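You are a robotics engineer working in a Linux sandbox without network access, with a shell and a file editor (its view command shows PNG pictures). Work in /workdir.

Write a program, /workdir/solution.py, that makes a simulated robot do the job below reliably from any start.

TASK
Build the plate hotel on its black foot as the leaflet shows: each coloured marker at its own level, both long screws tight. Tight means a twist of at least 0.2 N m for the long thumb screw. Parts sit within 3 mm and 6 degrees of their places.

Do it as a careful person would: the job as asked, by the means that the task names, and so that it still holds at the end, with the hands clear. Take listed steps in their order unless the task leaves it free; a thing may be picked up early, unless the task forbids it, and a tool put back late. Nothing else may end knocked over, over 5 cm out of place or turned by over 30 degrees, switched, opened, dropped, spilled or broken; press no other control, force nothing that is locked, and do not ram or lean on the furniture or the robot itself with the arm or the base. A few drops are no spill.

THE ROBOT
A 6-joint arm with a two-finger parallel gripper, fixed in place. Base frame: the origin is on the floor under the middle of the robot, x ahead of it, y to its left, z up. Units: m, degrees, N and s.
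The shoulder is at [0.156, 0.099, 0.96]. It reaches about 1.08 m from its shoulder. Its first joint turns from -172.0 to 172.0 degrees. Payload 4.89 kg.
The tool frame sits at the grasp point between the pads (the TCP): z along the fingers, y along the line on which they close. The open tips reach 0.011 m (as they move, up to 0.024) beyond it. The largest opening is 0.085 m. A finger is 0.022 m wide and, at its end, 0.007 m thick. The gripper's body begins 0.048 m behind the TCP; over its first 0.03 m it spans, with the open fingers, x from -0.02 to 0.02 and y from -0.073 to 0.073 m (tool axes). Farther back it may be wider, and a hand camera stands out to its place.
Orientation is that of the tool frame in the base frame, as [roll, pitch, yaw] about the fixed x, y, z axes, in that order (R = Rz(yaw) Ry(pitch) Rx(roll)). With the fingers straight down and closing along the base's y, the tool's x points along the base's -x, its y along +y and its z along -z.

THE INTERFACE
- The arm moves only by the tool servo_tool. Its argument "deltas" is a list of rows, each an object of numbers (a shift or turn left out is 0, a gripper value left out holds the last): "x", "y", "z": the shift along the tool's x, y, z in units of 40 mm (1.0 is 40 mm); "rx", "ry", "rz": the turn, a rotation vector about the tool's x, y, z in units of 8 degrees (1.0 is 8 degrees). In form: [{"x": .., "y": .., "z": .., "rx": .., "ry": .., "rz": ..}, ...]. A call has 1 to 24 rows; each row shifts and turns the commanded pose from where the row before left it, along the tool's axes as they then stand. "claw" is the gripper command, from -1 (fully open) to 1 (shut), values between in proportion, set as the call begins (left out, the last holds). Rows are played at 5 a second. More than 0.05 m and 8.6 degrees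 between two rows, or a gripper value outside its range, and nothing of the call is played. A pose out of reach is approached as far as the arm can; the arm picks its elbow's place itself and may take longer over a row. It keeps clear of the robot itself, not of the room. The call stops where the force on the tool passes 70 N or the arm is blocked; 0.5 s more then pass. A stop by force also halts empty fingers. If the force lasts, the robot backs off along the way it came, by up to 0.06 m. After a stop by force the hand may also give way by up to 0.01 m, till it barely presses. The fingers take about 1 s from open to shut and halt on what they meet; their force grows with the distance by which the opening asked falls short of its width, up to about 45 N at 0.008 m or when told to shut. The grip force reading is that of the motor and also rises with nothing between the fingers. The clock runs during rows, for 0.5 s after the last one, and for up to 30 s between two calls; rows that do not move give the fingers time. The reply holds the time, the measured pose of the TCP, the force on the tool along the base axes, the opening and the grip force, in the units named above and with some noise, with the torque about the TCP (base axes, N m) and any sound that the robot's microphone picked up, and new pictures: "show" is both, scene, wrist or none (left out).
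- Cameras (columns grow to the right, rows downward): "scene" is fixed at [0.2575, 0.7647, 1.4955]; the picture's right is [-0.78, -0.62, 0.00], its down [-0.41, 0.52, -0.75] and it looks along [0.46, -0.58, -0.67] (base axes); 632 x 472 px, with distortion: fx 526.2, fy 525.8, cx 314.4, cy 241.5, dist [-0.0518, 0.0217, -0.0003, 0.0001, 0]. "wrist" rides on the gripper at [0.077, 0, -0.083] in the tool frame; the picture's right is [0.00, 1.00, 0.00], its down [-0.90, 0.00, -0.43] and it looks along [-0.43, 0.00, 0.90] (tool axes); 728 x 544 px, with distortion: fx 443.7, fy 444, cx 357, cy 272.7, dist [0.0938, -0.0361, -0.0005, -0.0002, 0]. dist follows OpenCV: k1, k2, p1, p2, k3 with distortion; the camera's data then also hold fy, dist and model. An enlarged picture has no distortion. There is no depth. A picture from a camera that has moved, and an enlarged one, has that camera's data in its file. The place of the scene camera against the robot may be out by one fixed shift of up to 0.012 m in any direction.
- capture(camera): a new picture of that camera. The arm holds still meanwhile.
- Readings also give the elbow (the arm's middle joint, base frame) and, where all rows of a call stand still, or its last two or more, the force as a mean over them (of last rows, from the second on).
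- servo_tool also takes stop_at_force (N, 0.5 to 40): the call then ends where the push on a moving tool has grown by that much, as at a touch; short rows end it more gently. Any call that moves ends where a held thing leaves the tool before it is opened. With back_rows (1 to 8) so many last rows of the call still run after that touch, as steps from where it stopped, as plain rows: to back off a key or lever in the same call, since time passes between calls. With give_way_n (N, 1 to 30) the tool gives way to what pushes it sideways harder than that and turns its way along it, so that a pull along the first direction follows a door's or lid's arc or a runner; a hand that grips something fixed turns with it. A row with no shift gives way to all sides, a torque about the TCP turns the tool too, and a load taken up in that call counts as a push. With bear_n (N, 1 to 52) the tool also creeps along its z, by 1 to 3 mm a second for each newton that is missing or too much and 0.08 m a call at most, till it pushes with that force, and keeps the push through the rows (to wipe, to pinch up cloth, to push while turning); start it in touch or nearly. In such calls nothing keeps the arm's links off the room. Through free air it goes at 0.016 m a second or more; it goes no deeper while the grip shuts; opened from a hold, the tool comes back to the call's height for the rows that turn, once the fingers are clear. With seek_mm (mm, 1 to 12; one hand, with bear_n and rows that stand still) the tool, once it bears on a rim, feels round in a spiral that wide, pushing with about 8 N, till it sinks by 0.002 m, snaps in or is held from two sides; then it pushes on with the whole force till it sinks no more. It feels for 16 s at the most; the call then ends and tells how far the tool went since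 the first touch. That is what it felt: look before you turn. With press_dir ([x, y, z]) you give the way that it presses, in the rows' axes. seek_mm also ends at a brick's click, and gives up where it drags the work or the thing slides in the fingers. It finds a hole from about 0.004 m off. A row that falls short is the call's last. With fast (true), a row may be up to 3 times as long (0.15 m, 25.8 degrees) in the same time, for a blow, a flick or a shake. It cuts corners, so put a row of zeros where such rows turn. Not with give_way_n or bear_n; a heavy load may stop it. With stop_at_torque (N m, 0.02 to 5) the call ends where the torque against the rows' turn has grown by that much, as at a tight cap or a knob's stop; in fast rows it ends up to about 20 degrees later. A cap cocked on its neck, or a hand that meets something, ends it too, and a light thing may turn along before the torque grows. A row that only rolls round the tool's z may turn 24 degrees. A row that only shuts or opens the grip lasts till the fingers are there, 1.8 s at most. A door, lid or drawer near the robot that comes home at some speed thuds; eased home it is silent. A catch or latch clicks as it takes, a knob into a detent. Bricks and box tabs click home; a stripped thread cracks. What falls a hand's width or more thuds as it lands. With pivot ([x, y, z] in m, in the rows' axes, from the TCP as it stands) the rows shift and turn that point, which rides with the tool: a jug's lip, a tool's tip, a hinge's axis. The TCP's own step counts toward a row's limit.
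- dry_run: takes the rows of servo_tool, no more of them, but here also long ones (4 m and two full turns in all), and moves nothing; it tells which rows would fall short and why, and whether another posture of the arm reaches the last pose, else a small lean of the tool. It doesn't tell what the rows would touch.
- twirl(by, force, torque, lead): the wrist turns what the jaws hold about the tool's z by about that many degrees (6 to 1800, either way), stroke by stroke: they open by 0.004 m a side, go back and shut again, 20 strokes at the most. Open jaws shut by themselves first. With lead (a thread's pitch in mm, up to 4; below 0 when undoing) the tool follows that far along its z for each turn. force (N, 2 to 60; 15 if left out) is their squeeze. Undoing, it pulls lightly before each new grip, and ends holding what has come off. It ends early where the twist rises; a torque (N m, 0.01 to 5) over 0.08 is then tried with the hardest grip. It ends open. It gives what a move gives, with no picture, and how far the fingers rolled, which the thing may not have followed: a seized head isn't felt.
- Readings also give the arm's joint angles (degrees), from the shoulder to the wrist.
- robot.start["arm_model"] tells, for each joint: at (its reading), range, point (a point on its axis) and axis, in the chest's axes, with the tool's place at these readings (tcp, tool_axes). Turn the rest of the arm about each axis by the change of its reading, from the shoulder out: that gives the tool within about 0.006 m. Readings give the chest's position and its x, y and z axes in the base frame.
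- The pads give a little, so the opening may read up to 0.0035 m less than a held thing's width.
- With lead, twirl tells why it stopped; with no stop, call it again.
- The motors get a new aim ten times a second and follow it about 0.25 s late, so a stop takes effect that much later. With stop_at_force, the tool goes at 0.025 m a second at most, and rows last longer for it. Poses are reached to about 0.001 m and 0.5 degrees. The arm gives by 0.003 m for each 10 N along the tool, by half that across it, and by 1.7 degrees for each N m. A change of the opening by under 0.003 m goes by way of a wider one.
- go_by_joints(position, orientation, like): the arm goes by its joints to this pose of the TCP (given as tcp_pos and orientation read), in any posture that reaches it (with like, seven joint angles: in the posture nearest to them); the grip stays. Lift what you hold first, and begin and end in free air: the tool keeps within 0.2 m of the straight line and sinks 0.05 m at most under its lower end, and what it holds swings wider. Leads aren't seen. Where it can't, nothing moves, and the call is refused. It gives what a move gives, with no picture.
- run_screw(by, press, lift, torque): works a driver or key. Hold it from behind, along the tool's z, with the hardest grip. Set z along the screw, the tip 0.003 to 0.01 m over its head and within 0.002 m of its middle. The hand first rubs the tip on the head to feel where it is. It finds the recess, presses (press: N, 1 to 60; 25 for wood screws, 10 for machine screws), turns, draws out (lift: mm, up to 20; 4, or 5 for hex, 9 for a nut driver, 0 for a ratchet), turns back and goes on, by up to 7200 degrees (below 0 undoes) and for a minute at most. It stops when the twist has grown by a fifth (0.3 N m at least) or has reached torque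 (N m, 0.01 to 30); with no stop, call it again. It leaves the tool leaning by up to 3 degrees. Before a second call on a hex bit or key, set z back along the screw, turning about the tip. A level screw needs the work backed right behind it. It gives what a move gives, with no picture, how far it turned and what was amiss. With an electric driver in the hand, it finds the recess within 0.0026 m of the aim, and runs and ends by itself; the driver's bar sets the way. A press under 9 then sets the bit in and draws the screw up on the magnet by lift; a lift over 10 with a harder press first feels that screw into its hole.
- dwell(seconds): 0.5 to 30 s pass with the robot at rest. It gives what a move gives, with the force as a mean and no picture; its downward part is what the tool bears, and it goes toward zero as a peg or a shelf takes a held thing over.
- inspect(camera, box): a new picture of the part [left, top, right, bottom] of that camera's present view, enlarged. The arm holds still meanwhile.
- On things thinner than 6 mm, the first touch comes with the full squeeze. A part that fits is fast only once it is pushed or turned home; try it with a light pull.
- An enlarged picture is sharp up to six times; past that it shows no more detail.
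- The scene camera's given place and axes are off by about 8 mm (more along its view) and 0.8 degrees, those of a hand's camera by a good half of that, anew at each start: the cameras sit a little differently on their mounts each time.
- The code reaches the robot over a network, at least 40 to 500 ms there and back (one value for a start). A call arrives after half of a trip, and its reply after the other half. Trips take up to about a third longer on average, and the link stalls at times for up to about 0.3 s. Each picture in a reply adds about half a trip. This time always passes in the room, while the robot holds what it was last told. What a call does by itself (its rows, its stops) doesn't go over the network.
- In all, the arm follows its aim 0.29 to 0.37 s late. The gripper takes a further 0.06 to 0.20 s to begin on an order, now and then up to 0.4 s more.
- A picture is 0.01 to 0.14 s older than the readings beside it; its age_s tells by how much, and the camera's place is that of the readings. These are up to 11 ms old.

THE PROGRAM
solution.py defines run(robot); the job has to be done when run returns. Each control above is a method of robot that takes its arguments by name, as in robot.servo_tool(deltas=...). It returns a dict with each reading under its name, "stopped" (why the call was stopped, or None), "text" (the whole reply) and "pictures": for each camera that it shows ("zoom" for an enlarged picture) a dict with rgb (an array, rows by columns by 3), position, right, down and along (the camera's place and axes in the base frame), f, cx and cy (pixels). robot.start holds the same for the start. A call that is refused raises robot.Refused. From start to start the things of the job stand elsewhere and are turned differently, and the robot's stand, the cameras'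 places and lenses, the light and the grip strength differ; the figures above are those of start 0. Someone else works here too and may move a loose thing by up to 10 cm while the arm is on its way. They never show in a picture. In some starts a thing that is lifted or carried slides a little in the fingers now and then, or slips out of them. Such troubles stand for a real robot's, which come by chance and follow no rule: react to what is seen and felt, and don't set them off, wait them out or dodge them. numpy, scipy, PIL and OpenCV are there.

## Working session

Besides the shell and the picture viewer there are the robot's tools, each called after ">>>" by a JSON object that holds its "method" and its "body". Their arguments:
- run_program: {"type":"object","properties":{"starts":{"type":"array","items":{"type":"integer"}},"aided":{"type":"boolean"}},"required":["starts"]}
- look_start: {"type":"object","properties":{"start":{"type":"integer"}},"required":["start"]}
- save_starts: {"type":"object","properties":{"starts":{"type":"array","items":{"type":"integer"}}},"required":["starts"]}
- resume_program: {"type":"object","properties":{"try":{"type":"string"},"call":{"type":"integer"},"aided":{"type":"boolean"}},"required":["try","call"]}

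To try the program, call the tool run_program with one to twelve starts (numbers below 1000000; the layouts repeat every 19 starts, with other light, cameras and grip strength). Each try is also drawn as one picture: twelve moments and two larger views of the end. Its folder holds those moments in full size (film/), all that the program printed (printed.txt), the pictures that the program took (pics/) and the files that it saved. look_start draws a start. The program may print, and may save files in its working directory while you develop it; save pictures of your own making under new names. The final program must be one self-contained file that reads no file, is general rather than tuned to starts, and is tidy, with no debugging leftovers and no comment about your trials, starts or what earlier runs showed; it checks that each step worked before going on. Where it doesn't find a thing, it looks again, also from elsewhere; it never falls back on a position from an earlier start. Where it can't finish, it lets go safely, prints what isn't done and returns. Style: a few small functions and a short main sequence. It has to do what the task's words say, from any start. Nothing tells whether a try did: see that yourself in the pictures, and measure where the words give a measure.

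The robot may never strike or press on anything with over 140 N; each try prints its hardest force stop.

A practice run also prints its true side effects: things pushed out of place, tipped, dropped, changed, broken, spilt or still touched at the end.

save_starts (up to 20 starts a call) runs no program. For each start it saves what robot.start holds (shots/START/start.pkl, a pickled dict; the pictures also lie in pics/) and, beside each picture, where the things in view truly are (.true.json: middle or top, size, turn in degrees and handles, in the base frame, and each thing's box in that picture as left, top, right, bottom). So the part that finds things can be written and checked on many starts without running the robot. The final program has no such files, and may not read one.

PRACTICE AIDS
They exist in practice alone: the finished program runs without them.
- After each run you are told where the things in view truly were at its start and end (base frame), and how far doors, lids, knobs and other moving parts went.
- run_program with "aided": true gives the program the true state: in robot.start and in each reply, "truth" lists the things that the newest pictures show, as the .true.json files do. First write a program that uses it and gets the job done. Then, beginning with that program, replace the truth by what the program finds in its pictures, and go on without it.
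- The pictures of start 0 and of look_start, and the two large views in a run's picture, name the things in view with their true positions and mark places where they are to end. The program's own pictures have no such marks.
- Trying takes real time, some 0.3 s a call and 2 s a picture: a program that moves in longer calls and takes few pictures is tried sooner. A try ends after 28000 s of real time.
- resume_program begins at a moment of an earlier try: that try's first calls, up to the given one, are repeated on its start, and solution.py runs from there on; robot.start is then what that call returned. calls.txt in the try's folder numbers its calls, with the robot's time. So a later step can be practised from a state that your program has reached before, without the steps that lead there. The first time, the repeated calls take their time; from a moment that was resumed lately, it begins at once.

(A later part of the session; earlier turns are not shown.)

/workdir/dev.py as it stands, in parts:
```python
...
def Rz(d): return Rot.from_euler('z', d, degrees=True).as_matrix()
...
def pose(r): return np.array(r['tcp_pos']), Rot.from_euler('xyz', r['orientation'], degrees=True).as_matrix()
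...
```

```bash
cd /workdir; d=$(ls -d runs/*|tail -1); echo $d; cat > mont.py <<'EOF'
import sys,cv2,numpy as np
out=sys.argv[1]; cols=int(sys.argv[2]); fs=sys.argv[3:]
gam=None
ims=[]
for f in fs:
    im=cv2.imread(f)
    im=cv2.resize(im,(728,544))
    im=(255*(im/255.)**0.7).astype(np.uint8)
    cv2.putText(im,f.split('/')[-1][:-4],(5,20),0,0.6,(0,255,255),1); ims.append(im)
while len(ims)%cols: ims.append(ims[0]*0)
cv2.imwrite(out,np.vstack([np.hstack(ims[i:i+cols]) for i in range(0,len(ims),cols)]))
EOF
python3 mont.py v/a.png 2 $d/my_sh0.png $d/my_sh0z0.png $d/my_sh4.png $d/my_sh4z1.png; python3 mont.py v/b.png 2 $d/my_ft0.png $d/my_ft1z0.png $d/my_ft2z0.png $d/my_ft2z1.png; python3 mont.py v/c.png 2 $d/my_sp?z0.png
```

```text
runs/006_start0
```

View /workdir/v/a.png

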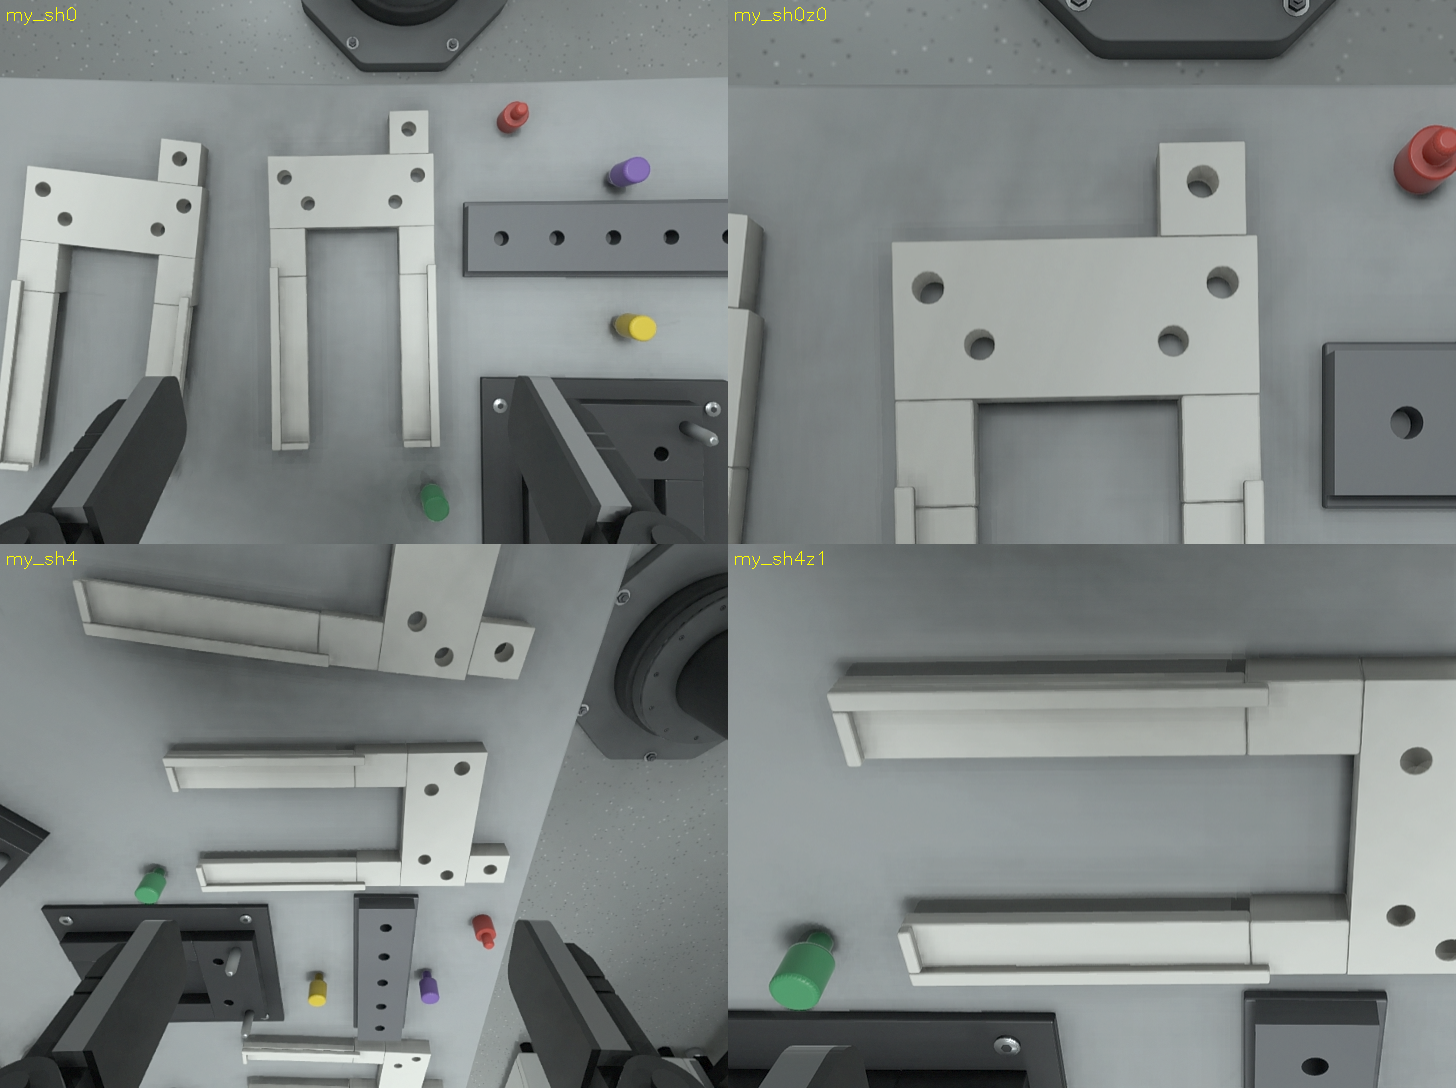

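View /workdir/v/b.png

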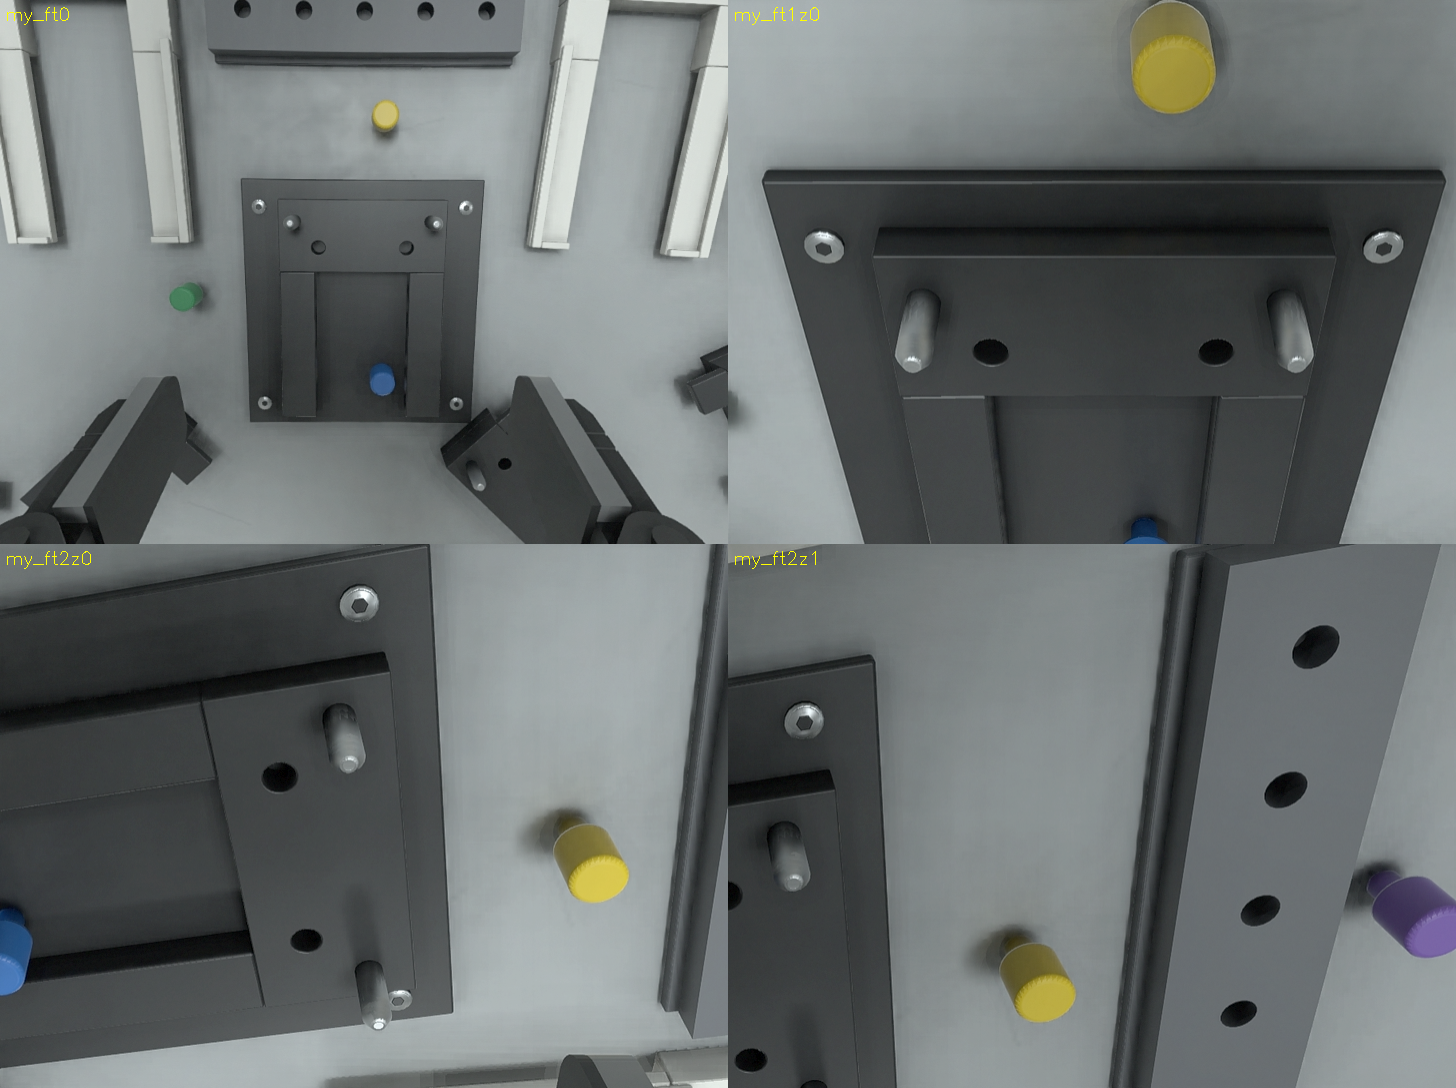

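View /workdir/v/c.png

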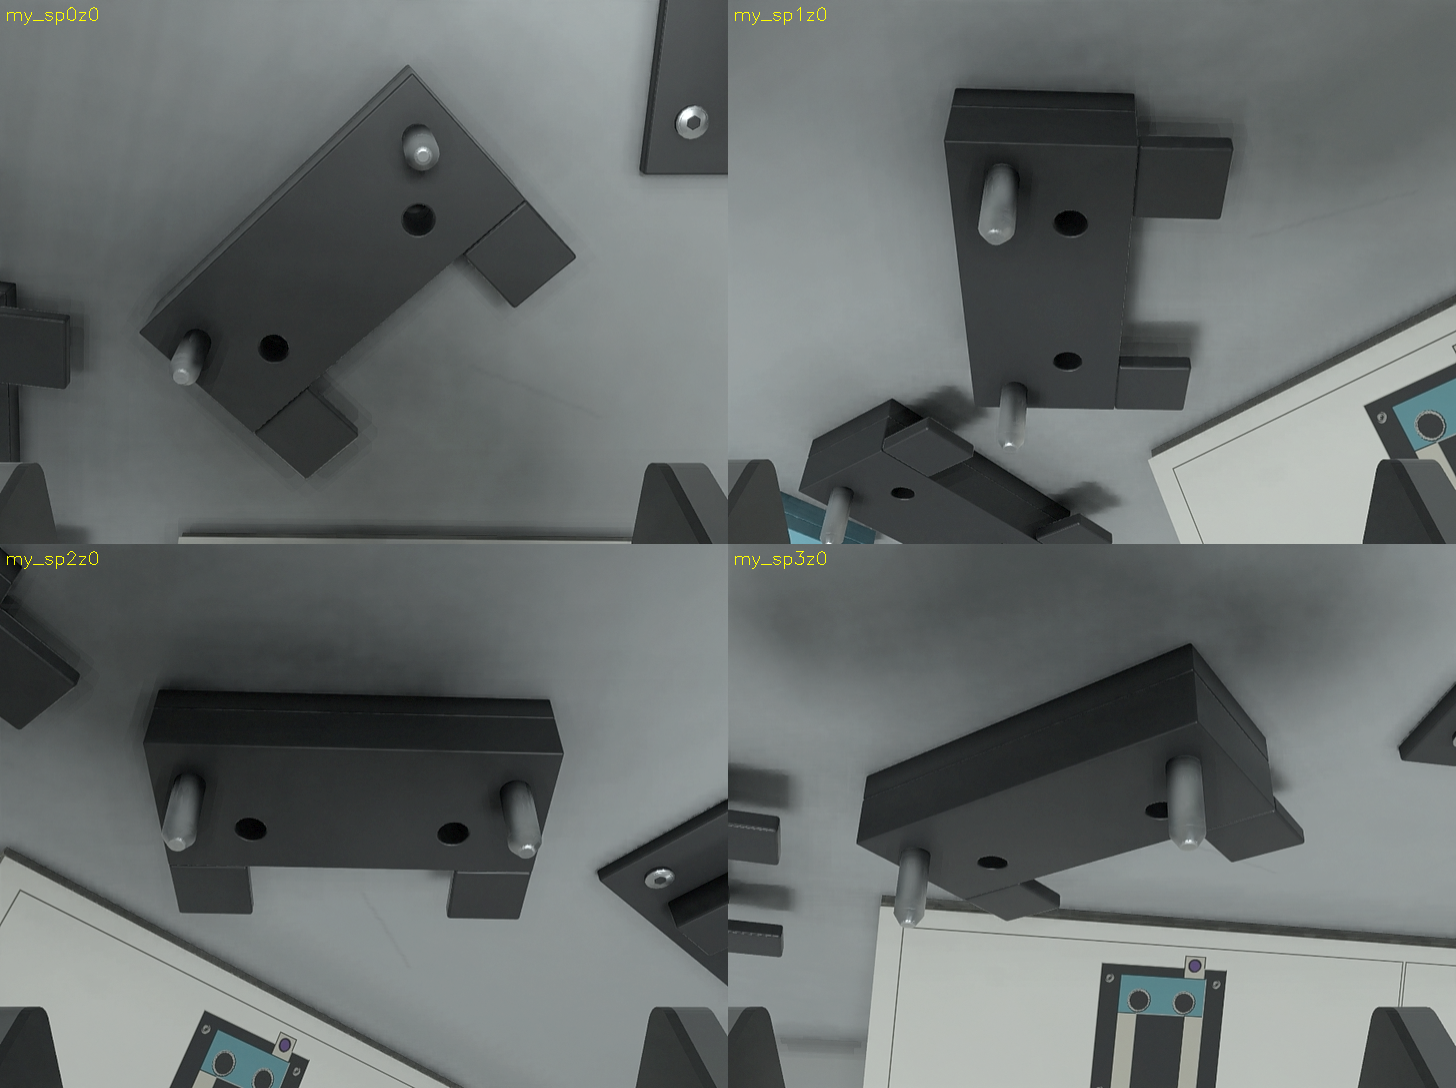

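```bash
cd /workdir; d=runs/006_start0; python3 mont.py v/a.png 2 $d/my_hd0z0.png $d/my_hd2z0.png $d/my_mk0z0.png $d/my_mk1z0.png; python3 mont.py v/b.png 2 $d/my_sc0.png $d/my_sc1.png $d/my_sc1z0.png $d/my_sc1z1.png; head -30 $d/printed.txt | cut -c1-200
```

```text
sh0 [ 0.705 -0.107  0.922] [0.7054, -0.107, 0.9225] [180.0, -24.8, 179.9] [-18.4, 39.9, 0.0, 65.3, 81.6, 97.6, -16.7]
sh1 [ 0.673 -0.075  0.922] [0.6734, -0.0749, 0.922] [179.7, -25.0, -89.9] [-10.0, 24.0, 0.0, 99.3, 127.7, 114.7, -101.1]
sh2 [ 0.673 -0.139  0.922] [0.6729, -0.1388, 0.9221] [-179.9, -25.0, 90.1] [-33.2, 27.4, 0.0, 88.4, 101.4, 69.3, 54.1]
sh3 [ 0.601 -0.107  0.91 ] [0.601, -0.1071, 0.9094] [179.8, 10.0, 179.7] [-27.4, 11.8, 0.0, 116.6, 137.2, 85.3, -26.7]
sh4 [ 0.673 -0.179  0.91 ] [0.6722, -0.1794, 0.9112] [-179.7, 9.9, -89.7] [-31.8, 26.4, 0.0, 91.2, 112.6, 81.5, -122.4]
sh5 [ 0.673 -0.035  0.91 ] [0.6736, -0.1267, 0.9098] [179.5, 9.6, -29.0] [-24.1, 28.1, 0.0, 87.6, 106.1, 89.7, -175.2]
sh6 [ 0.711 -0.129  0.92 ] [0.7103, -0.1283, 0.9216] [-180.0, 0.4, -29.9] [-22.8, 27.8, 0.0, 88.2, 115.6, 89.9, -173.0]
sh7 [ 0.578 -0.202  1.011] [0.5782, -0.2017, 1.0083] [159.9, 0.3, -179.9] [-41.9, 14.0, 0.0, 92.8, 93.2, 75.1, -43.9]
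sh8 [ 0.675 -0.105  0.867] [0.6748, -0.1043, 0.8674] [-179.8, -10.2, -135.3] [-18.4, 29.4, 0.0, 94.2, 119.1, 99.2, -62.8]
ft0 [0.802 0.045 0.925] [0.7993, 0.0434, 0.927] [179.8, -14.9, -179.6] [-6.5, 46.5, 0.0, 53.2, 84.9, 91.6, -6.7]
ft1 [0.715 0.045 0.881] [0.718, 0.0459, 0.8799] [-180.0, 20.0, 179.9] [-8.9, 25.5, 0.0, 108.0, 153.3, 87.0, -8.3]
ft2 [ 0.789 -0.015  0.893] [0.7885, -0.0147, 0.8936] [-179.9, 10.0, -100.1] [-15.1, 37.0, 0.0, 78.1, 114.3, 80.1, -95.1]
ft3 [0.789 0.105 0.893] [0.7899, 0.1037, 0.8925] [-179.6, 9.9, 100.2] [0.9, 39.2, 0.0, 74.9, 115.3, 99.9, 80.6]
sp0 [ 0.92  -0.105  0.877] [0.9195, -0.1052, 0.8779] [-179.8, -4.9, 179.9] [-15.5, 64.9, 0.0, 27.0, 87.2, 91.5, -15.3]
sp1 [ 0.887 -0.065  0.863] [0.8873, -0.0657, 0.8625] [-180.0, 19.7, 135.2] [-10.6, 47.8, 0.0, 70.0, 134.4, 100.9, 32.6]
sp2 [ 0.887 -0.145  0.863] [0.8871, -0.1435, 0.8631] [-180.0, 19.9, -135.0] [-24.4, 49.8, 0.0, 63.7, 120.8, 71.5, -68.2]
sp3 [ 0.847 -0.119  0.845] [0.8488, -0.12, 0.8437] [-180.0, 35.4, -169.8] [-24.1, 43.3, 0.0, 92.1, 165.7, 71.0, -29.2]
hd0 [ 0.907 -0.305  0.868] [0.9058, -0.3045, 0.868] [-179.9, 4.8, 159.7] [-28.5, 63.4, 0.0, 33.9, 102.1, 89.4, -8.3]
hd1 [ 0.897 -0.271  0.857] [0.8963, -0.2699, 0.8566] [180.0, 20.0, 130.1] [-24.3, 54.1, 0.0, 59.4, 131.6, 98.5, 24.2]
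hd2 [ 0.861 -0.327  0.845] [0.8612, -0.3282, 0.8456] [-179.7, 30.1, -170.0] [-37.1, 50.8, 0.0, 71.6, 144.2, 68.6, -42.9]
sc0 [0.837 0.422 1.052] [0.837, 0.4226, 1.0529] [179.7, 10.1, -149.8] [19.2, 54.7, 0.0, 25.2, 89.8, 87.8, -10.8]
sc1 [0.734 0.437 0.963] [0.7357, 0.4366, 0.9639] [-179.9, 44.6, -169.8] [26.8, 36.2, 0.0, 90.7, 170.3, 101.7, 12.0]
sc2 [0.812 0.316 0.963] [0.8099, 0.3182, 0.964] [-179.4, 45.3, -125.0] [3.9, 36.5, 0.0, 88.0, 157.3, 56.8, -40.8]
mk0 [0.704 0.062 0.822] [0.7049, 0.061, 0.8209] [-179.9, 0.0, -179.8] [-6.5, 33.4, 0.0, 96.6, 130.0, 90.1, -6.7]
mk1 [0.645 0.062 0.822] [0.6457, 0.0625, 0.8218] [179.8, 34.9, 179.7] [-9.3, 29.5, 0.0, 129.6, 193.7, 84.7, -7.4]
```

View /workdir/v/a.png

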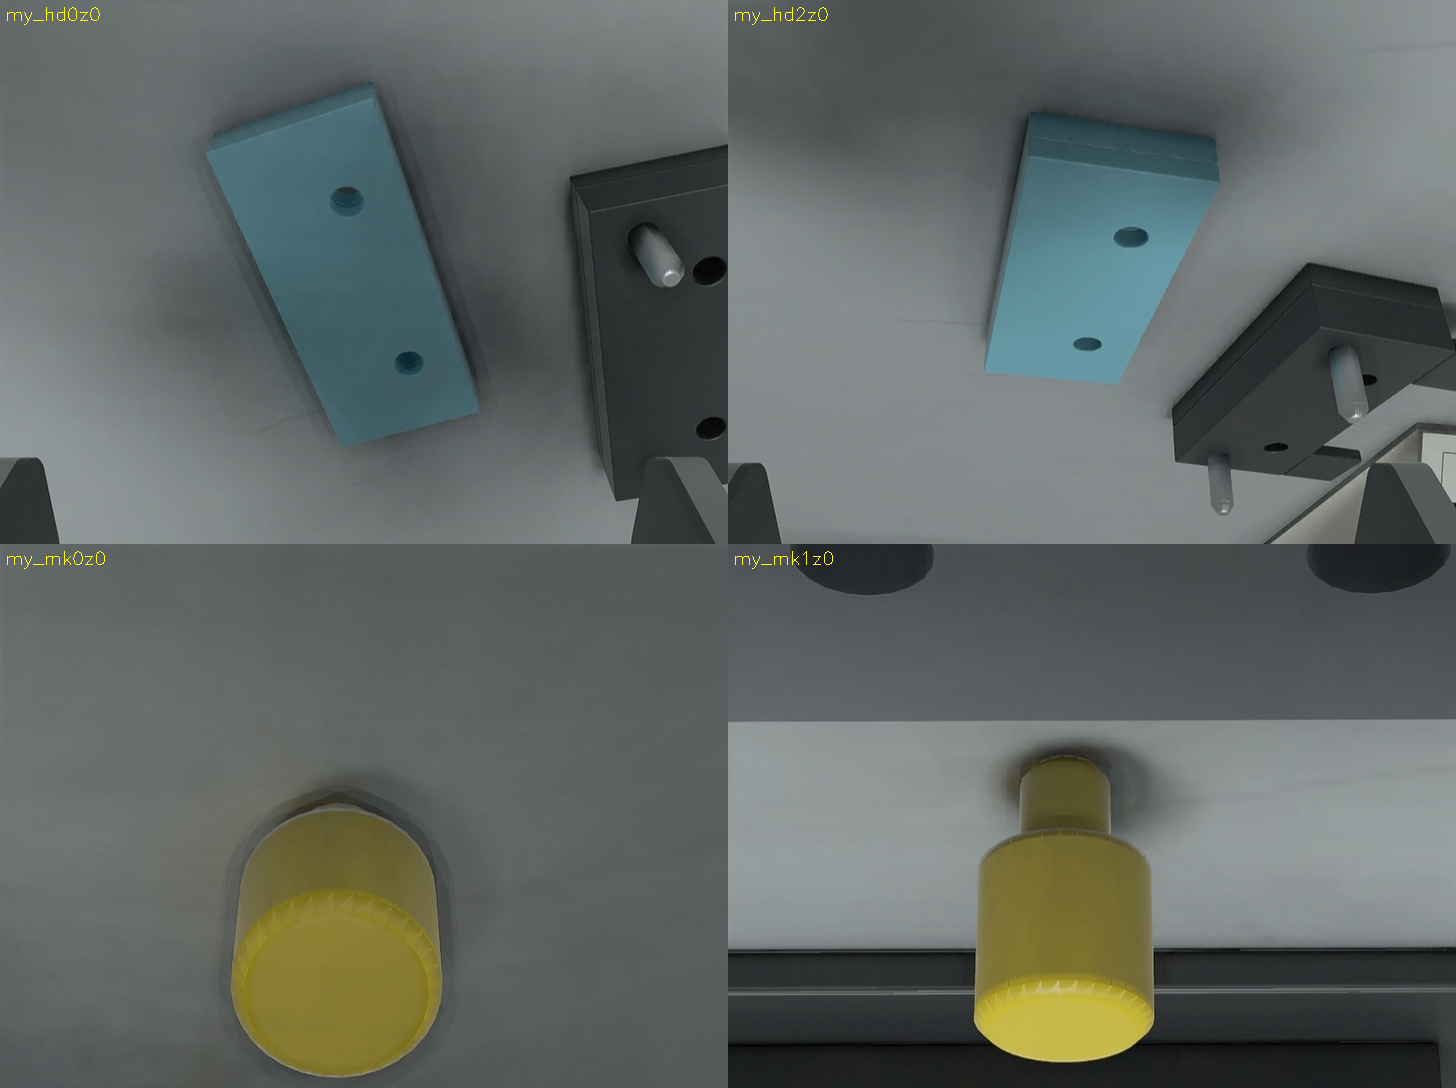

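View /workdir/v/b.png

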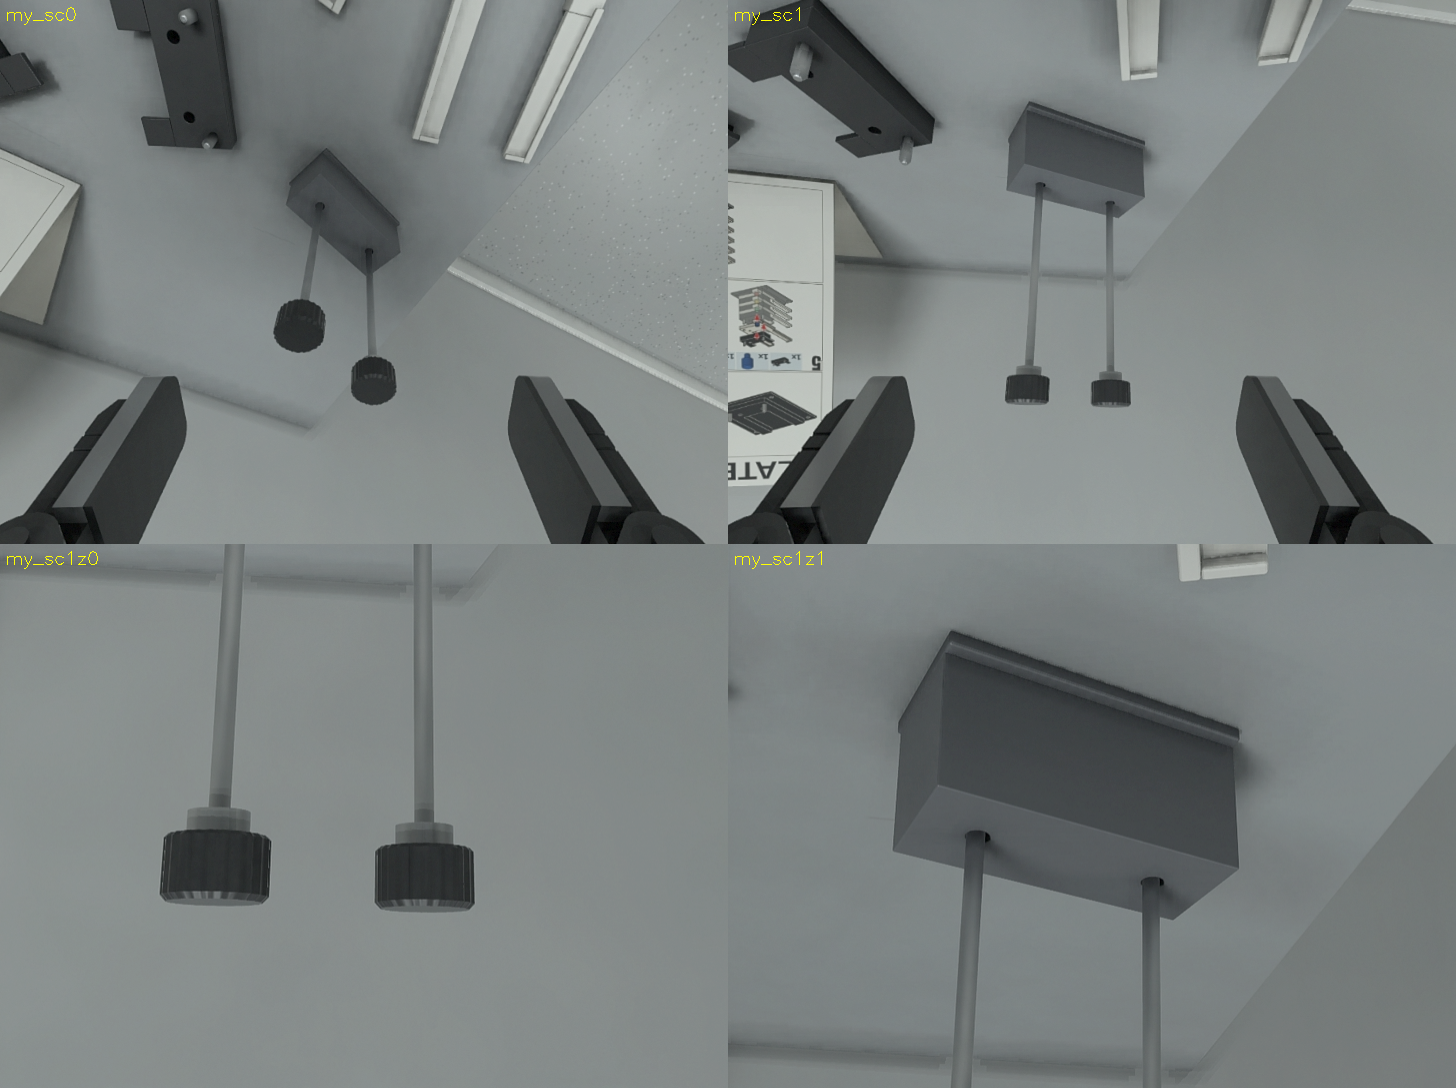

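```bash
cd /workdir; cat > ba.py <<'EOF'
import pickle,glob,numpy as np,cv2
from scipy.optimize import least_squares
from scipy.ndimage import map_coordinates,gaussian_filter
from dev import *
d='runs/006_start0'
def load(n): return pickle.load(open(f'{d}/my_{n}.pkl','rb'))
def camT(pic): return np.array(pic['position']),np.column_stack([pic['right'],pic['down'],pic['along']])
def proj(pic,P,m):
    c,R=camT(pic)
    c=c+R@m[:3]; R=R@Rot.from_rotvec(m[3:6]).as_matrix()
    q=(P-c)@R; x=q[:,:2]/q[:,2:]
    if 'dist' in pic:
        k1,k2,p1,p2,k3=pic['dist']; r2=(x**2).sum(1); X,Y=x.T
        x=np.c_[X*(1+k1*r2+k2*r2*r2)+2*p1*X*Y+p2*(r2+2*X*X), Y*(1+k1*r2+k2*r2*r2)+p1*(r2+2*Y*Y)+2*p2*X*Y]
    s=1+(m[6] if len(m)>6 else 0)
    return x*s*[pic['f'],pic.get('fy',pic['f'])]+[pic['cx'],pic['cy']]
if __name__=='__main__':
    for n in ['sh0','sh0z0','sh1','sh1z0','sh4','sh7']:
        D=load(n); pic=D['pic']; p,R=pose(D['r']); c,C=camT(pic)
        print(n,{k:v for k,v in pic.items() if k!='rgb'}); print('  mount',R.T@(c-p), Rot.from_matrix(R.T@C).as_euler('xyz',degrees=True))
    # holes: centre guesses in world
    H=np.array([[0.5835,-0.0735,0.752],[0.6105,-0.067,0.752],[0.609,-0.149,0.752],[0.627,-0.081,0.752],[0.626,-0.135,0.752]])
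    obs=[]
    for i in range(9):
      for suf in ['','z0']:
        pic=load(f'sh{i}{suf}')['pic']; g=pic['rgb'].astype(np.float32).mean(2)
        uv=proj(pic,H,np.zeros(6))
        sc=np.linalg.norm(uv[1]-uv[2])/0.082
        cl=cv2.morphologyEx(g,cv2.MORPH_CLOSE,cv2.getStructuringElement(cv2.MORPH_ELLIPSE,(int(sc*0.014)|1,)*2))
        n,lab,st,cen=cv2.connectedComponentsWithStats(((g<0.8*cl)&(cl>120)).astype(np.uint8))
        ok=[j for j in range(1,n) if 0.5<st[j,4]/(np.pi*(sc*0.0044)**2)<1.5 and st[j,4]>0.6*st[j,2]*st[j,3]]
        im=pic['rgb'][:,:,::-1].copy()
        for k in range(5):
            if not ok: continue
            dd=np.linalg.norm(cen[ok]-uv[k],axis=1); j=ok[dd.argmin()]
            if dd.min()<sc*0.009: obs.append((f'sh{i}{suf}',pic,k,cen[j]))
    print(len(obs))
    for name,sel in [('full',lambda n:'z' not in n),('zoom',lambda n:'z' in n)]:
      for nf in (6,7):
        ob=[o for o in obs if sel(o[0])]
        def res(x): return np.concatenate([proj(p,x[nf:].reshape(5,3)[k:k+1],x[:nf])[0]-c for n,p,k,c in ob])
        s=least_squares(res,np.r_[np.zeros(nf),H.ravel()],loss='soft_l1',f_scale=0.5,x_scale=1e-3)
        print(name,len(ob),'rms',np.sqrt(np.mean(s.fun**2)),'mount',s.x[:3]*1e3,np.degrees(s.x[3:6]),s.x[6:nf]); print((s.x[nf:].reshape(5,3)*1e3).round(2))
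        r=s.fun.reshape(-1,2)
        for n in sorted(set(o[0] for o in ob)): print('   ',n,r[[o[0]==n for o in ob]].mean(0).round(2),end='')
        print()
EOF
python3 ba.py
```

```text
sh0 {'position': array([ 0.6711, -0.1067,  1.0311]), 'right': array([2.6e-03, 1.0e+00, 4.0e-04]), 'down': array([ 0.9999, -0.0026,  0.0118]), 'along': array([ 1.180e-02,  3.000e-04, -9.999e-01]), 'f': 443.7, 'cx': 357.0, 'cy': 272.7, 'fy': 444.0, 'dist': array([ 0.0938, -0.0361, -0.0005, -0.0002,  0.    ]), 'model': 'radial', 'age_s': 0.029}
  mount [ 0.07668969  0.00024013 -0.08419723] [-2.54760985e+01  3.94979574e-02  9.00355779e+01]
sh0z0 {'position': array([ 0.6711, -0.1067,  1.0311]), 'right': array([2.6e-03, 1.0e+00, 4.0e-04]), 'down': array([ 0.9999, -0.0026,  0.0118]), 'along': array([ 1.180e-02,  3.000e-04, -9.999e-01]), 'f': 987.8, 'cx': 360.5, 'cy': 497.6, 'age_s': 0.048}
  mount [ 0.07668969  0.00024013 -0.08419723] [-2.54760985e+01  3.94979574e-02  9.00355779e+01]
sh1 {'position': array([ 0.6747, -0.1094,  1.03  ]), 'right': array([-1.0e+00,  5.0e-04,  4.6e-03]), 'down': array([5.0e-04, 1.0e+00, 8.1e-03]), 'along': array([-0.0046,  0.0081, -1.    ]), 'f': 443.7, 'cx': 357.0, 'cy': 272.7, 'fy': 444.0, 'dist': array([ 0.0938, -0.0361, -0.0005, -0.0002,  0.    ]), 'model': 'radial', 'age_s': 0.037}
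  mount [ 0.0769124  -0.00080361 -0.08330532] [-2.54643245e+01 -7.12011106e-03  9.00041954e+01]
sh1z0 {'position': array([ 0.6747, -0.1094,  1.0301]), 'right': array([-1.0e+00,  5.0e-04,  4.6e-03]), 'down': array([5.0e-04, 1.0e+00, 8.1e-03]), 'along': array([-0.0046,  0.0081, -1.    ]), 'f': 984.2, 'cx': 146.5, 'cy': 265.1, 'age_s': 0.033}
  mount [ 0.07695466 -0.00080314 -0.08339595] [-2.54643245e+01 -7.12011106e-03  9.00041954e+01]
sh4 {'position': array([ 0.6727, -0.2695,  0.9803]), 'right': array([-1.    , -0.0027, -0.0043]), 'down': array([-0.0048,  0.8149,  0.5797]), 'along': array([ 0.002 ,  0.5797, -0.8149]), 'f': 443.7, 'cx': 357.0, 'cy': 272.7, 'fy': 444.0, 'dist': array([ 0.0938, -0.0361, -0.0005, -0.0002,  0.    ]), 'model': 'radial', 'age_s': 0.051}
  mount [ 0.07687941 -0.00046576 -0.08356081] [-2.55261813e+01  2.94155868e-02  9.00987658e+01]
sh7 {'position': array([ 0.5017, -0.2305,  1.0864]), 'right': array([-0.0027,  0.9389,  0.3443]), 'down': array([ 0.901 , -0.1471,  0.4081]), 'along': array([ 0.4338,  0.3113, -0.8455]), 'f': 443.7, 'cx': 357.0, 'cy': 272.7, 'fy': 444.0, 'dist': array([ 0.0938, -0.0361, -0.0005, -0.0002,  0.    ]), 'model': 'radial', 'age_s': 0.027}
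  mount [ 7.61401708e-02  5.67101479e-05 -8.35701572e-02] [-2.54619754e+01  3.87689677e-02  9.00433801e+01]
72
full 37 rms 0.13474540689783987 mount [ 2.05754952 -4.58384485  1.00404473] [-0.02614407  0.19889875 -0.03198284] []
[[ 581.79  -72.15  754.51]
 [ 609.65  -66.57  754.36]
 [ 611.11 -148.56  754.39]
 [ 625.89  -80.28  754.35]
 [ 626.85 -134.28  754.44]]
    sh0 [-0.28  0.1 ]    sh1 [ 0.03 -0.06]    sh2 [0.16 0.02]    sh3 [ 0.07 -0.09]    sh4 [-0.01  0.  ]    sh5 [0.03 0.  ]    sh6 [-0.21  0.12]    sh7 [ 0.12 -0.12]    sh8 [ 0.12 -0.07]
full 37 rms 0.1341909971848636 mount [ 2.00383829 -4.56508016  0.72983391] [-0.02279399  0.20883038 -0.03105743] [0.00126147]
[[ 581.81  -72.15  754.51]
 [ 609.67  -66.58  754.36]
 [ 611.12 -148.54  754.4 ]
 [ 625.9   -80.29  754.36]
 [ 626.86 -134.27  754.45]]
    sh0 [-0.28  0.1 ]    sh1 [ 0.03 -0.06]    sh2 [0.16 0.02]    sh3 [ 0.09 -0.08]    sh4 [0.   0.01]    sh5 [ 0.03 -0.01]    sh6 [-0.21  0.13]    sh7 [ 0.11 -0.13]    sh8 [ 0.1  -0.07]
zoom 35 rms 0.34503737967290987 mount [ 2.01793438 -4.61706611  1.03612286] [-0.00870825  0.18232104 -0.0174444 ] []
[[ 581.83  -72.1   754.49]
 [ 609.73  -66.61  754.51]
 [ 611.15 -148.52  754.56]
 [ 625.97  -80.36  754.54]
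 [ 626.87 -134.27  754.52]]
    sh0z0 [-0.92  0.23]    sh1z0 [-0.06 -0.36]    sh2z0 [0.33 0.06]    sh3z0 [ 0.05 -0.32]    sh4z0 [-0.08 -0.05]    sh5z0 [0.06 0.04]    sh6z0 [-0.44  0.22]    sh7z0 [ 0.31 -0.2 ]    sh8z0 [ 0.41 -0.11]
zoom 35 rms 0.3351748186239358 mount [ 1.85465241 -4.55256285  0.0957148 ] [ 0.00282527  0.21258548 -0.01264124] [0.0040295]
[[ 581.87  -72.11  754.49]
 [ 609.77  -66.63  754.52]
 [ 611.19 -148.5   754.59]
 [ 626.    -80.37  754.56]
 [ 626.9  -134.26  754.55]]
    sh0z0 [-0.89  0.19]    sh1z0 [-0.02 -0.39]    sh2z0 [0.33 0.05]    sh3z0 [ 0.22 -0.23]    sh4z0 [-0.01 -0.01]    sh5z0 [ 0.05 -0.02]    sh6z0 [-0.41  0.33]    sh7z0 [ 0.24 -0.26]    sh8z0 [ 0.24 -0.1 ]
```

```bash
cd /workdir; cat > ba2.py <<'EOF'
from ba import *
import re
names=[f.split('my_')[1][:-4] for f in sorted(glob.glob(d+'/*.pkl')) if 'z' not in f.split('my_')[1]]
A=[];b=[];E=[]
for n in names:
    D=load(n); pic=D['pic']; p,R=pose(D['r']); c,C=camT(pic)
    A.append(np.hstack([np.eye(3),R])); b.append(c-p); E.append(Rot.from_matrix(R.T@C).as_euler('xyz',degrees=True))
A=np.vstack(A); b=np.concatenate(b); x=np.linalg.lstsq(A,b,rcond=None)[0]
print(x*1e3); r=(A@x-b).reshape(-1,3)*1e3; print(r.round(2)); print(np.mean(E,0),np.std(E,0))
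m=[]
for s in range(19):
    D=pickle.load(open(f'shots/{s}/start.pkl','rb')); p,R=pose(D); c,C=camT(D['pictures']['wrist'])
    am=D['arm_model']
    m.append(np.r_[R.T@(c-p)*1e3,Rot.from_matrix(R.T@C).as_euler('xyz',degrees=True),(np.array(am['tcp'])+D['chest position']-p)*1e3])
print(np.array(m).round(2)); print(np.mean(m,0),np.std(m,0))
print(load('sh0')['r']['text'])
EOF
python3 ba2.py
```

```text
[ 7.41410240e-01 -5.65321678e-02  5.68517386e-01  7.68546030e+01
  4.47625244e-02 -8.31344605e+01]
[[-0.15  0.03  0.07]
 [-0.11 -0.04  0.1 ]
 [-0.15  0.05 -0.31]
 [ 0.02 -0.17  0.05]
 [ 0.05  0.21 -0.12]
 [ 0.04  0.16 -0.3 ]
 [-0.08 -0.07  0.25]
 [-0.01 -0.13  0.1 ]
 [-0.06  0.08 -0.12]
 [ 0.14 -0.19  0.04]
 [-0.    0.    0.2 ]
 [-0.11  0.08  0.01]
 [ 0.15 -0.25 -0.33]
 [-0.11 -0.08  0.39]
 [-0.03 -0.14 -0.21]
 [-0.08 -0.13 -0.11]
 [ 0.23  0.04  0.15]
 [-0.13  0.08 -0.08]
 [ 0.25  0.11  0.06]
 [ 0.03  0.08  0.15]
 [-0.19  0.23 -0.  ]
 [-0.13  0.1  -0.04]
 [ 0.15  0.01  0.13]
 [ 0.2  -0.23  0.18]
 [ 0.08  0.17 -0.29]]
[-2.54770938e+01 -1.22913326e-03  9.00463114e+01] [0.02790131 0.03367188 0.03061919]
[[ 7.620e+01 -0.000e+00 -8.360e+01 -2.547e+01 -2.000e-02  9.004e+01
  -2.000e-01  0.000e+00 -1.000e-01]
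 [ 7.720e+01  6.000e-01 -8.350e+01 -2.553e+01 -9.000e-02  8.997e+01
   0.000e+00  2.000e-01  0.000e+00]
 [ 7.750e+01  3.000e-01 -8.360e+01 -2.540e+01 -1.000e-02  9.006e+01
   0.000e+00  2.000e-01 -1.000e-01]
 [ 7.710e+01  5.000e-01 -8.400e+01 -2.550e+01 -2.000e-02  8.994e+01
   0.000e+00 -1.000e-01  2.000e-01]
 [ 7.670e+01  5.000e-01 -8.360e+01 -2.556e+01 -5.000e-02  8.998e+01
  -1.000e-01  1.000e-01  0.000e+00]
 [ 7.730e+01  2.000e-01 -8.350e+01 -2.556e+01  5.000e-02  9.001e+01
   0.000e+00  1.000e-01 -2.000e-01]
 [ 7.770e+01 -2.000e-01 -8.360e+01 -2.553e+01  0.000e+00  9.004e+01
   1.000e-01  0.000e+00  0.000e+00]
 [ 7.610e+01  1.000e-01 -8.380e+01 -2.553e+01 -7.000e-02  9.012e+01
   2.000e-01 -2.000e-01  0.000e+00]
 [ 7.685e+01  3.000e-01 -8.363e+01 -2.551e+01 -1.000e-02  8.994e+01
   0.000e+00 -1.000e-01 -0.000e+00]
 [ 7.660e+01 -5.000e-01 -8.370e+01 -2.559e+01 -4.000e-02  8.990e+01
   2.000e-01 -1.000e-01 -1.000e-01]
 [ 7.760e+01  6.000e-01 -8.360e+01 -2.557e+01  1.000e-02  9.000e+01
  -2.000e-01  0.000e+00 -1.000e-01]
 [ 7.650e+01  6.000e-01 -8.350e+01 -2.558e+01  7.000e-02  8.998e+01
  -1.000e-01  1.000e-01 -2.000e-01]
 [ 7.660e+01 -6.000e-01 -8.360e+01 -2.549e+01  9.000e-02  9.003e+01
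  -2.000e-01 -1.000e-01  0.000e+00]
 [ 7.710e+01  7.000e-01 -8.360e+01 -2.549e+01  1.100e-01  8.996e+01
   0.000e+00  0.000e+00 -1.000e-01]
 [ 7.660e+01 -2.000e-01 -8.340e+01 -2.548e+01 -6.000e-02  8.998e+01
  -2.000e-01  2.000e-01 -1.000e-01]
 [ 7.700e+01  2.000e-01 -8.370e+01 -2.544e+01  2.000e-02  9.000e+01
   1.000e-01 -2.000e-01  0.000e+00]
 [ 7.660e+01 -3.000e-01 -8.370e+01 -2.552e+01  3.000e-02  8.986e+01
  -2.000e-01  1.000e-01  1.000e-01]
 [ 7.665e+01  7.000e-01 -8.343e+01 -2.549e+01  3.000e-02  8.995e+01
   2.000e-01  2.000e-01 -1.000e-01]
 [ 7.740e+01 -1.000e-01 -8.330e+01 -2.553e+01 -1.000e-01  9.005e+01
   1.000e-01 -3.000e-01  0.000e+00]]
[ 7.69109813e+01  1.78947368e-01 -8.35983251e+01 -2.55152369e+01
 -3.14317931e-03  8.99909374e+01 -1.57894737e-02  5.26315789e-03
 -4.21052632e-02] [0.4489803  0.3981258  0.14844902 0.04584213 0.05605251 0.05894234
 0.138652   0.14680343 0.09355994]
t: 3.6
tcp_pos: [0.7054, -0.107, 0.9225]
orientation: [180.0, -24.8, 179.9]
ft_force: [0.0, -0.2, 0.0]
mean force: [0.14, 0.02, -0.07]
wrist_torque: [-0.02, 0.0, -0.01]
opening: 0.0853
finger_force: 0.1
joint angles: [-18.4, 39.9, 0.0, 65.3, 81.6, 97.6, -16.7]
elbow: [0.3199, -0.0774, 1.2854]
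joints allow a turn about the tool's z of: [190.0, -150.0]
chest position: [-0.0001, -0.0, 0.96]
chest axes: [[1.0, 0.0, 0.0], [0.0, 1.0, 0.0], [0.0, 0.0, 1.0]]
```

```bash
cd /workdir; cat > geo.py <<'EOF'
from ba import *
M=np.r_[2.05e-3,-4.59e-3,1.0e-3,np.radians([-0.02,0.19,-0.025])]
def box(x0,x1,y0,y1,z0,z1):
    V=np.array([[x,y,z] for x in (x0,x1) for y in (y0,y1) for z in (z0,z1)],float)
    return [V[[i,j]] for i in range(8) for j in range(i) if bin(i^j).count('1')==1]
def circ(x,y,z,r):
    t=np.linspace(0,2*np.pi,33); return [np.c_[x+r*np.cos(t),y+r*np.sin(t),z+0*t]]
def overlay(n,lines,o,yaw,crop=None,k=2):
    pic=load(n)['pic']; im=pic['rgb'][:,:,::-1]; im=(255*(im/255.)**0.6).astype(np.uint8)
    im=cv2.resize(im,None,fx=k,fy=k,interpolation=cv2.INTER_CUBIC)
    for L in lines:
        P=(L/1000)@Rz(yaw).T+o
        uv=(proj(pic,P,M)+0.5)*k-0.5
        cv2.polylines(im,[np.round(uv*16).astype(np.int32)],False,(0,0,255),1,cv2.LINE_AA,4)
    return im
def ortho(n,o,yaw,z,ext,s=6):
    pic=load(n)['pic']; xs=np.arange(ext[0],ext[1],1/s); ys=np.arange(ext[3],ext[2],-1/s)
    X,Y=np.meshgrid(xs,ys); P=np.c_[X.ravel(),Y.ravel(),0*X.ravel()+z]/1000@Rz(yaw).T+o
    uv=proj(pic,P,M).astype(np.float32).reshape(*X.shape,2)
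    im=cv2.remap(pic['rgb'][:,:,::-1],uv[...,0],uv[...,1],cv2.INTER_CUBIC)
    return im,xs,ys
def backp(n,uv,z):
    pic=load(n)['pic']
    s=least_squares(lambda p:proj(pic,np.array([[p[0],p[1],z]]),M)[0]-uv,np.array(pic['position'][:2])+0.1*pic['along'][:2]); return np.r_[s.x,z]
def tri(obs):
    pics=[load(n)['pic'] for n,_ in obs]
    s=least_squares(lambda p:np.concatenate([proj(q,p[None],M)[0]-uv for q,(n,uv) in zip(pics,obs)]),backp(obs[0][0],obs[0][1],0.76)); return s.x,s.fun
def edgefit(names,model,x0,rad=(6,3,2),verbose=True):
    """model(x)-> list of (view or None, polyline world) ; samples edges"""
    pics={n:load(n)['pic'] for n in names}
    gs={n:gaussian_filter(np.log(pics[n]['rgb'].astype(float).sum(2)+30),0.7) for n in names}
    x=np.array(x0,float)
    def samples(x):
        out={n:[] for n in names}
        for vs,L in model(x):
            if len(L)==2:
                t=np.linspace(0.12,0.88,12)[:,None]; P=L[0]+t*(L[1]-L[0]); T=np.tile(L[1]-L[0],(12,1))
            else: P=L[:-1]; T=np.roll(P,-1,0)-np.roll(P,1,0)
            for n in (vs or names): out[n].append(np.c_[P,T/np.linalg.norm(T,axis=1)[:,None]])
        return {n:np.vstack(v) for n,v in out.items() if v}
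    for r in rad:
        meas={}
        for n,S in samples(x).items():
            uv=proj(pics[n],S[:,:3],M); t=proj(pics[n],S[:,:3]+1e-4*S[:,3:],M)-uv; t/=np.linalg.norm(t,axis=1)[:,None]; nr=t[:,::-1]*[1,-1]
            s=np.arange(-r-1,r+1.01,0.25); q=uv[:,None]+s[None,:,None]*nr[:,None]
            pr=map_coordinates(gs[n],[q[...,1],q[...,0]],order=3,mode='nearest'); g=np.abs(pr[:,8:]-pr[:,:-8]); j=g.argmax(1)
            ok=(g.max(1)>0.04)&(j>0)&(j<g.shape[1]-1)&(uv>5).all(1)&(uv<[722,538]).all(1)
            meas[n]=(uv+s[4:-4][j][:,None]*nr,nr,ok)
        def res(x):
            S=samples(x); return np.concatenate([((proj(pics[n],S[n][:,:3],M)-m)*nr).sum(1)[ok] for n,(m,nr,ok) in meas.items()])
        s=least_squares(res,x,loss='cauchy',f_scale=0.7); x=s.x
    if verbose: print('n',len(s.fun),'med',np.median(np.abs(s.fun)))
    return x
def place(L,x,y,yaw): return (np.array(L,float)@Rz(yaw).T+[x,y,740])/1000
EOF
cat > g1.py <<'EOF'
from geo import *
np.set_printoptions(precision=2,suppress=True,linewidth=150)
# shelf
keys='X Y yaw top yb yf w tx0 tx1 ty thx thy rp rs rt ai ys'.split()
def shelf(x):
    p=dict(zip(keys,x)); globals().update({k+'_':v for k,v in p.items()}); z=top_
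    L=[circ(s*41,-9,z,rp_)[0] for s in (-1,1)]+[circ(s*27,ys_,z,rs_)[0] for s in (-1,1)]+circ(thx_,thy_,z,rt_)
    L+=[[[-20,yb_,z],[w_,yb_,z]],[[-ai_,yf_,z],[ai_,yf_,z]],[[tx0_,ty_,z],[tx1_,ty_,z]]]
    for s in (-1,1): L+=[[[s*w_,yb_,z],[s*w_,40,z]],[[s*ai_,yf_,z],[s*ai_,50,z]]]
    L+=[[[tx0_,ty_,z],[tx0_,yb_,z]],[[tx1_,ty_,z],[tx1_,yb_,z]]]
    return [(None,place(l,X_,Y_,yaw_)) for l in L]
x=edgefit([f'sh{i}z0' for i in (0,1,2,3,4,6,7,8)],shelf,[619.4,-107.4,-89,14.4,-22,22,51,-48,-24,-48,-36,-37,4.5,4.3,4.5,29,7])
print(dict(zip(keys,x.round(2).tolist())))
o=np.array([x[0],x[1],740])/1000
im=ortho('sh0',o,x[2],14.4,(-60,60,-55,165),5)[0]
for gx in range(-60,61,10): cv2.line(im,((gx+60)*5,0),((gx+60)*5,12),(0,0,255))
for gy in range(-50,165,10): cv2.line(im,(0,(165-gy)*5),(12,(165-gy)*5),(0,0,255)); cv2.putText(im,str(gy),(14,(165-gy)*5+4),0,0.4,(0,0,255))
cv2.imwrite('v/a.png',im)
# spacer
k2='X Y yaw top yb yf w rs ey ex'.split()
def spacer(x):
    X,Y,yaw,z,yb,yf,w,rs,ey,ex=x
    L=[circ(s*27,7,z,rs)[0] for s in (-1,1)]+[[[-w,yb,z],[w,yb,z]],[[-ex,yf,z],[ex,yf,z]]]
    for s in (-1,1): L+=[[[s*w,yb,z],[s*w,ey,z]],[[s*ex,ey,z],[s*w,ey,z]],[[s*ex,yf,z],[s*ex,ey,z]]]
    return [(None,place(l,X,Y,yaw)) for l in L]
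h=[tri([('sp0z0',a),('sp1z0',b),('sp2z0',c)])[0] for a,b,c in [((418,219),(343,222),(453,288)),((273,347),(339,360),(250,284))]]
print(np.array(h)*1e3); dd=h[1]-h[0]; yaw=np.degrees(np.arctan2(dd[1],dd[0])); o=(h[0]+h[1])/2-Rz(yaw)@[0,0.007,0]
x=edgefit([f'sp{i}z0' for i in range(4)],spacer,[o[0]*1e3,o[1]*1e3,yaw,o[2]*1e3-740,-22,22,51,4.3,44,29])
print(dict(zip(k2,x.round(2).tolist()))); o=np.array([x[0],x[1],740])/1000; yaw=x[2]
print('pin tip',(tri([('sp0z0',(423,155)),('sp1z0',(269,237)),('sp2z0',(528,305))])[0]-o)@Rz(yaw)*1e3)
L=box(-51,51,x[4],x[5],0.4,x[3])+box(29,51,x[5],x[8],x[3]-4,x[3])+sum([circ(s*41,-9,z,r) for s in (-1,1) for z,r in ((x[3],4),(x[3]+16,4),(43.4,2))],[])
cv2.imwrite('v/b.png',np.hstack([overlay('sp1z0',L,o,yaw)[100:1000,350:1100],overlay('sp3z0',L,o,yaw)[100:1000,200:1200]]))
EOF
python3 g1.py
```

```text
n 2131 med 0.26166428275255266
{'X': 619.48, 'Y': -107.42, 'yaw': -89.06, 'top': 14.7, 'yb': -21.81, 'yf': 21.89, 'w': 50.86, 'tx0': -47.79, 'tx1': -24.01, 'ty': -47.84, 'thx': -35.94, 'thy': -36.97, 'rp': 4.47, 'rs': 4.27, 'rt': 4.46, 'ai': 29.03, 'ys': 6.98}
[[ 906.58  -88.34  762.27]
 [ 943.41 -127.81  762.48]]
n 607 med 0.48741567472171
{'X': 919.8, 'Y': -112.86, 'yaw': -46.79, 'top': 22.59, 'yb': -21.87, 'yf': 22.0, 'w': 50.71, 'rs': 4.17, 'ey': 43.53, 'ex': 28.97}
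pin tip [-41.01  -8.87  43.24]
```

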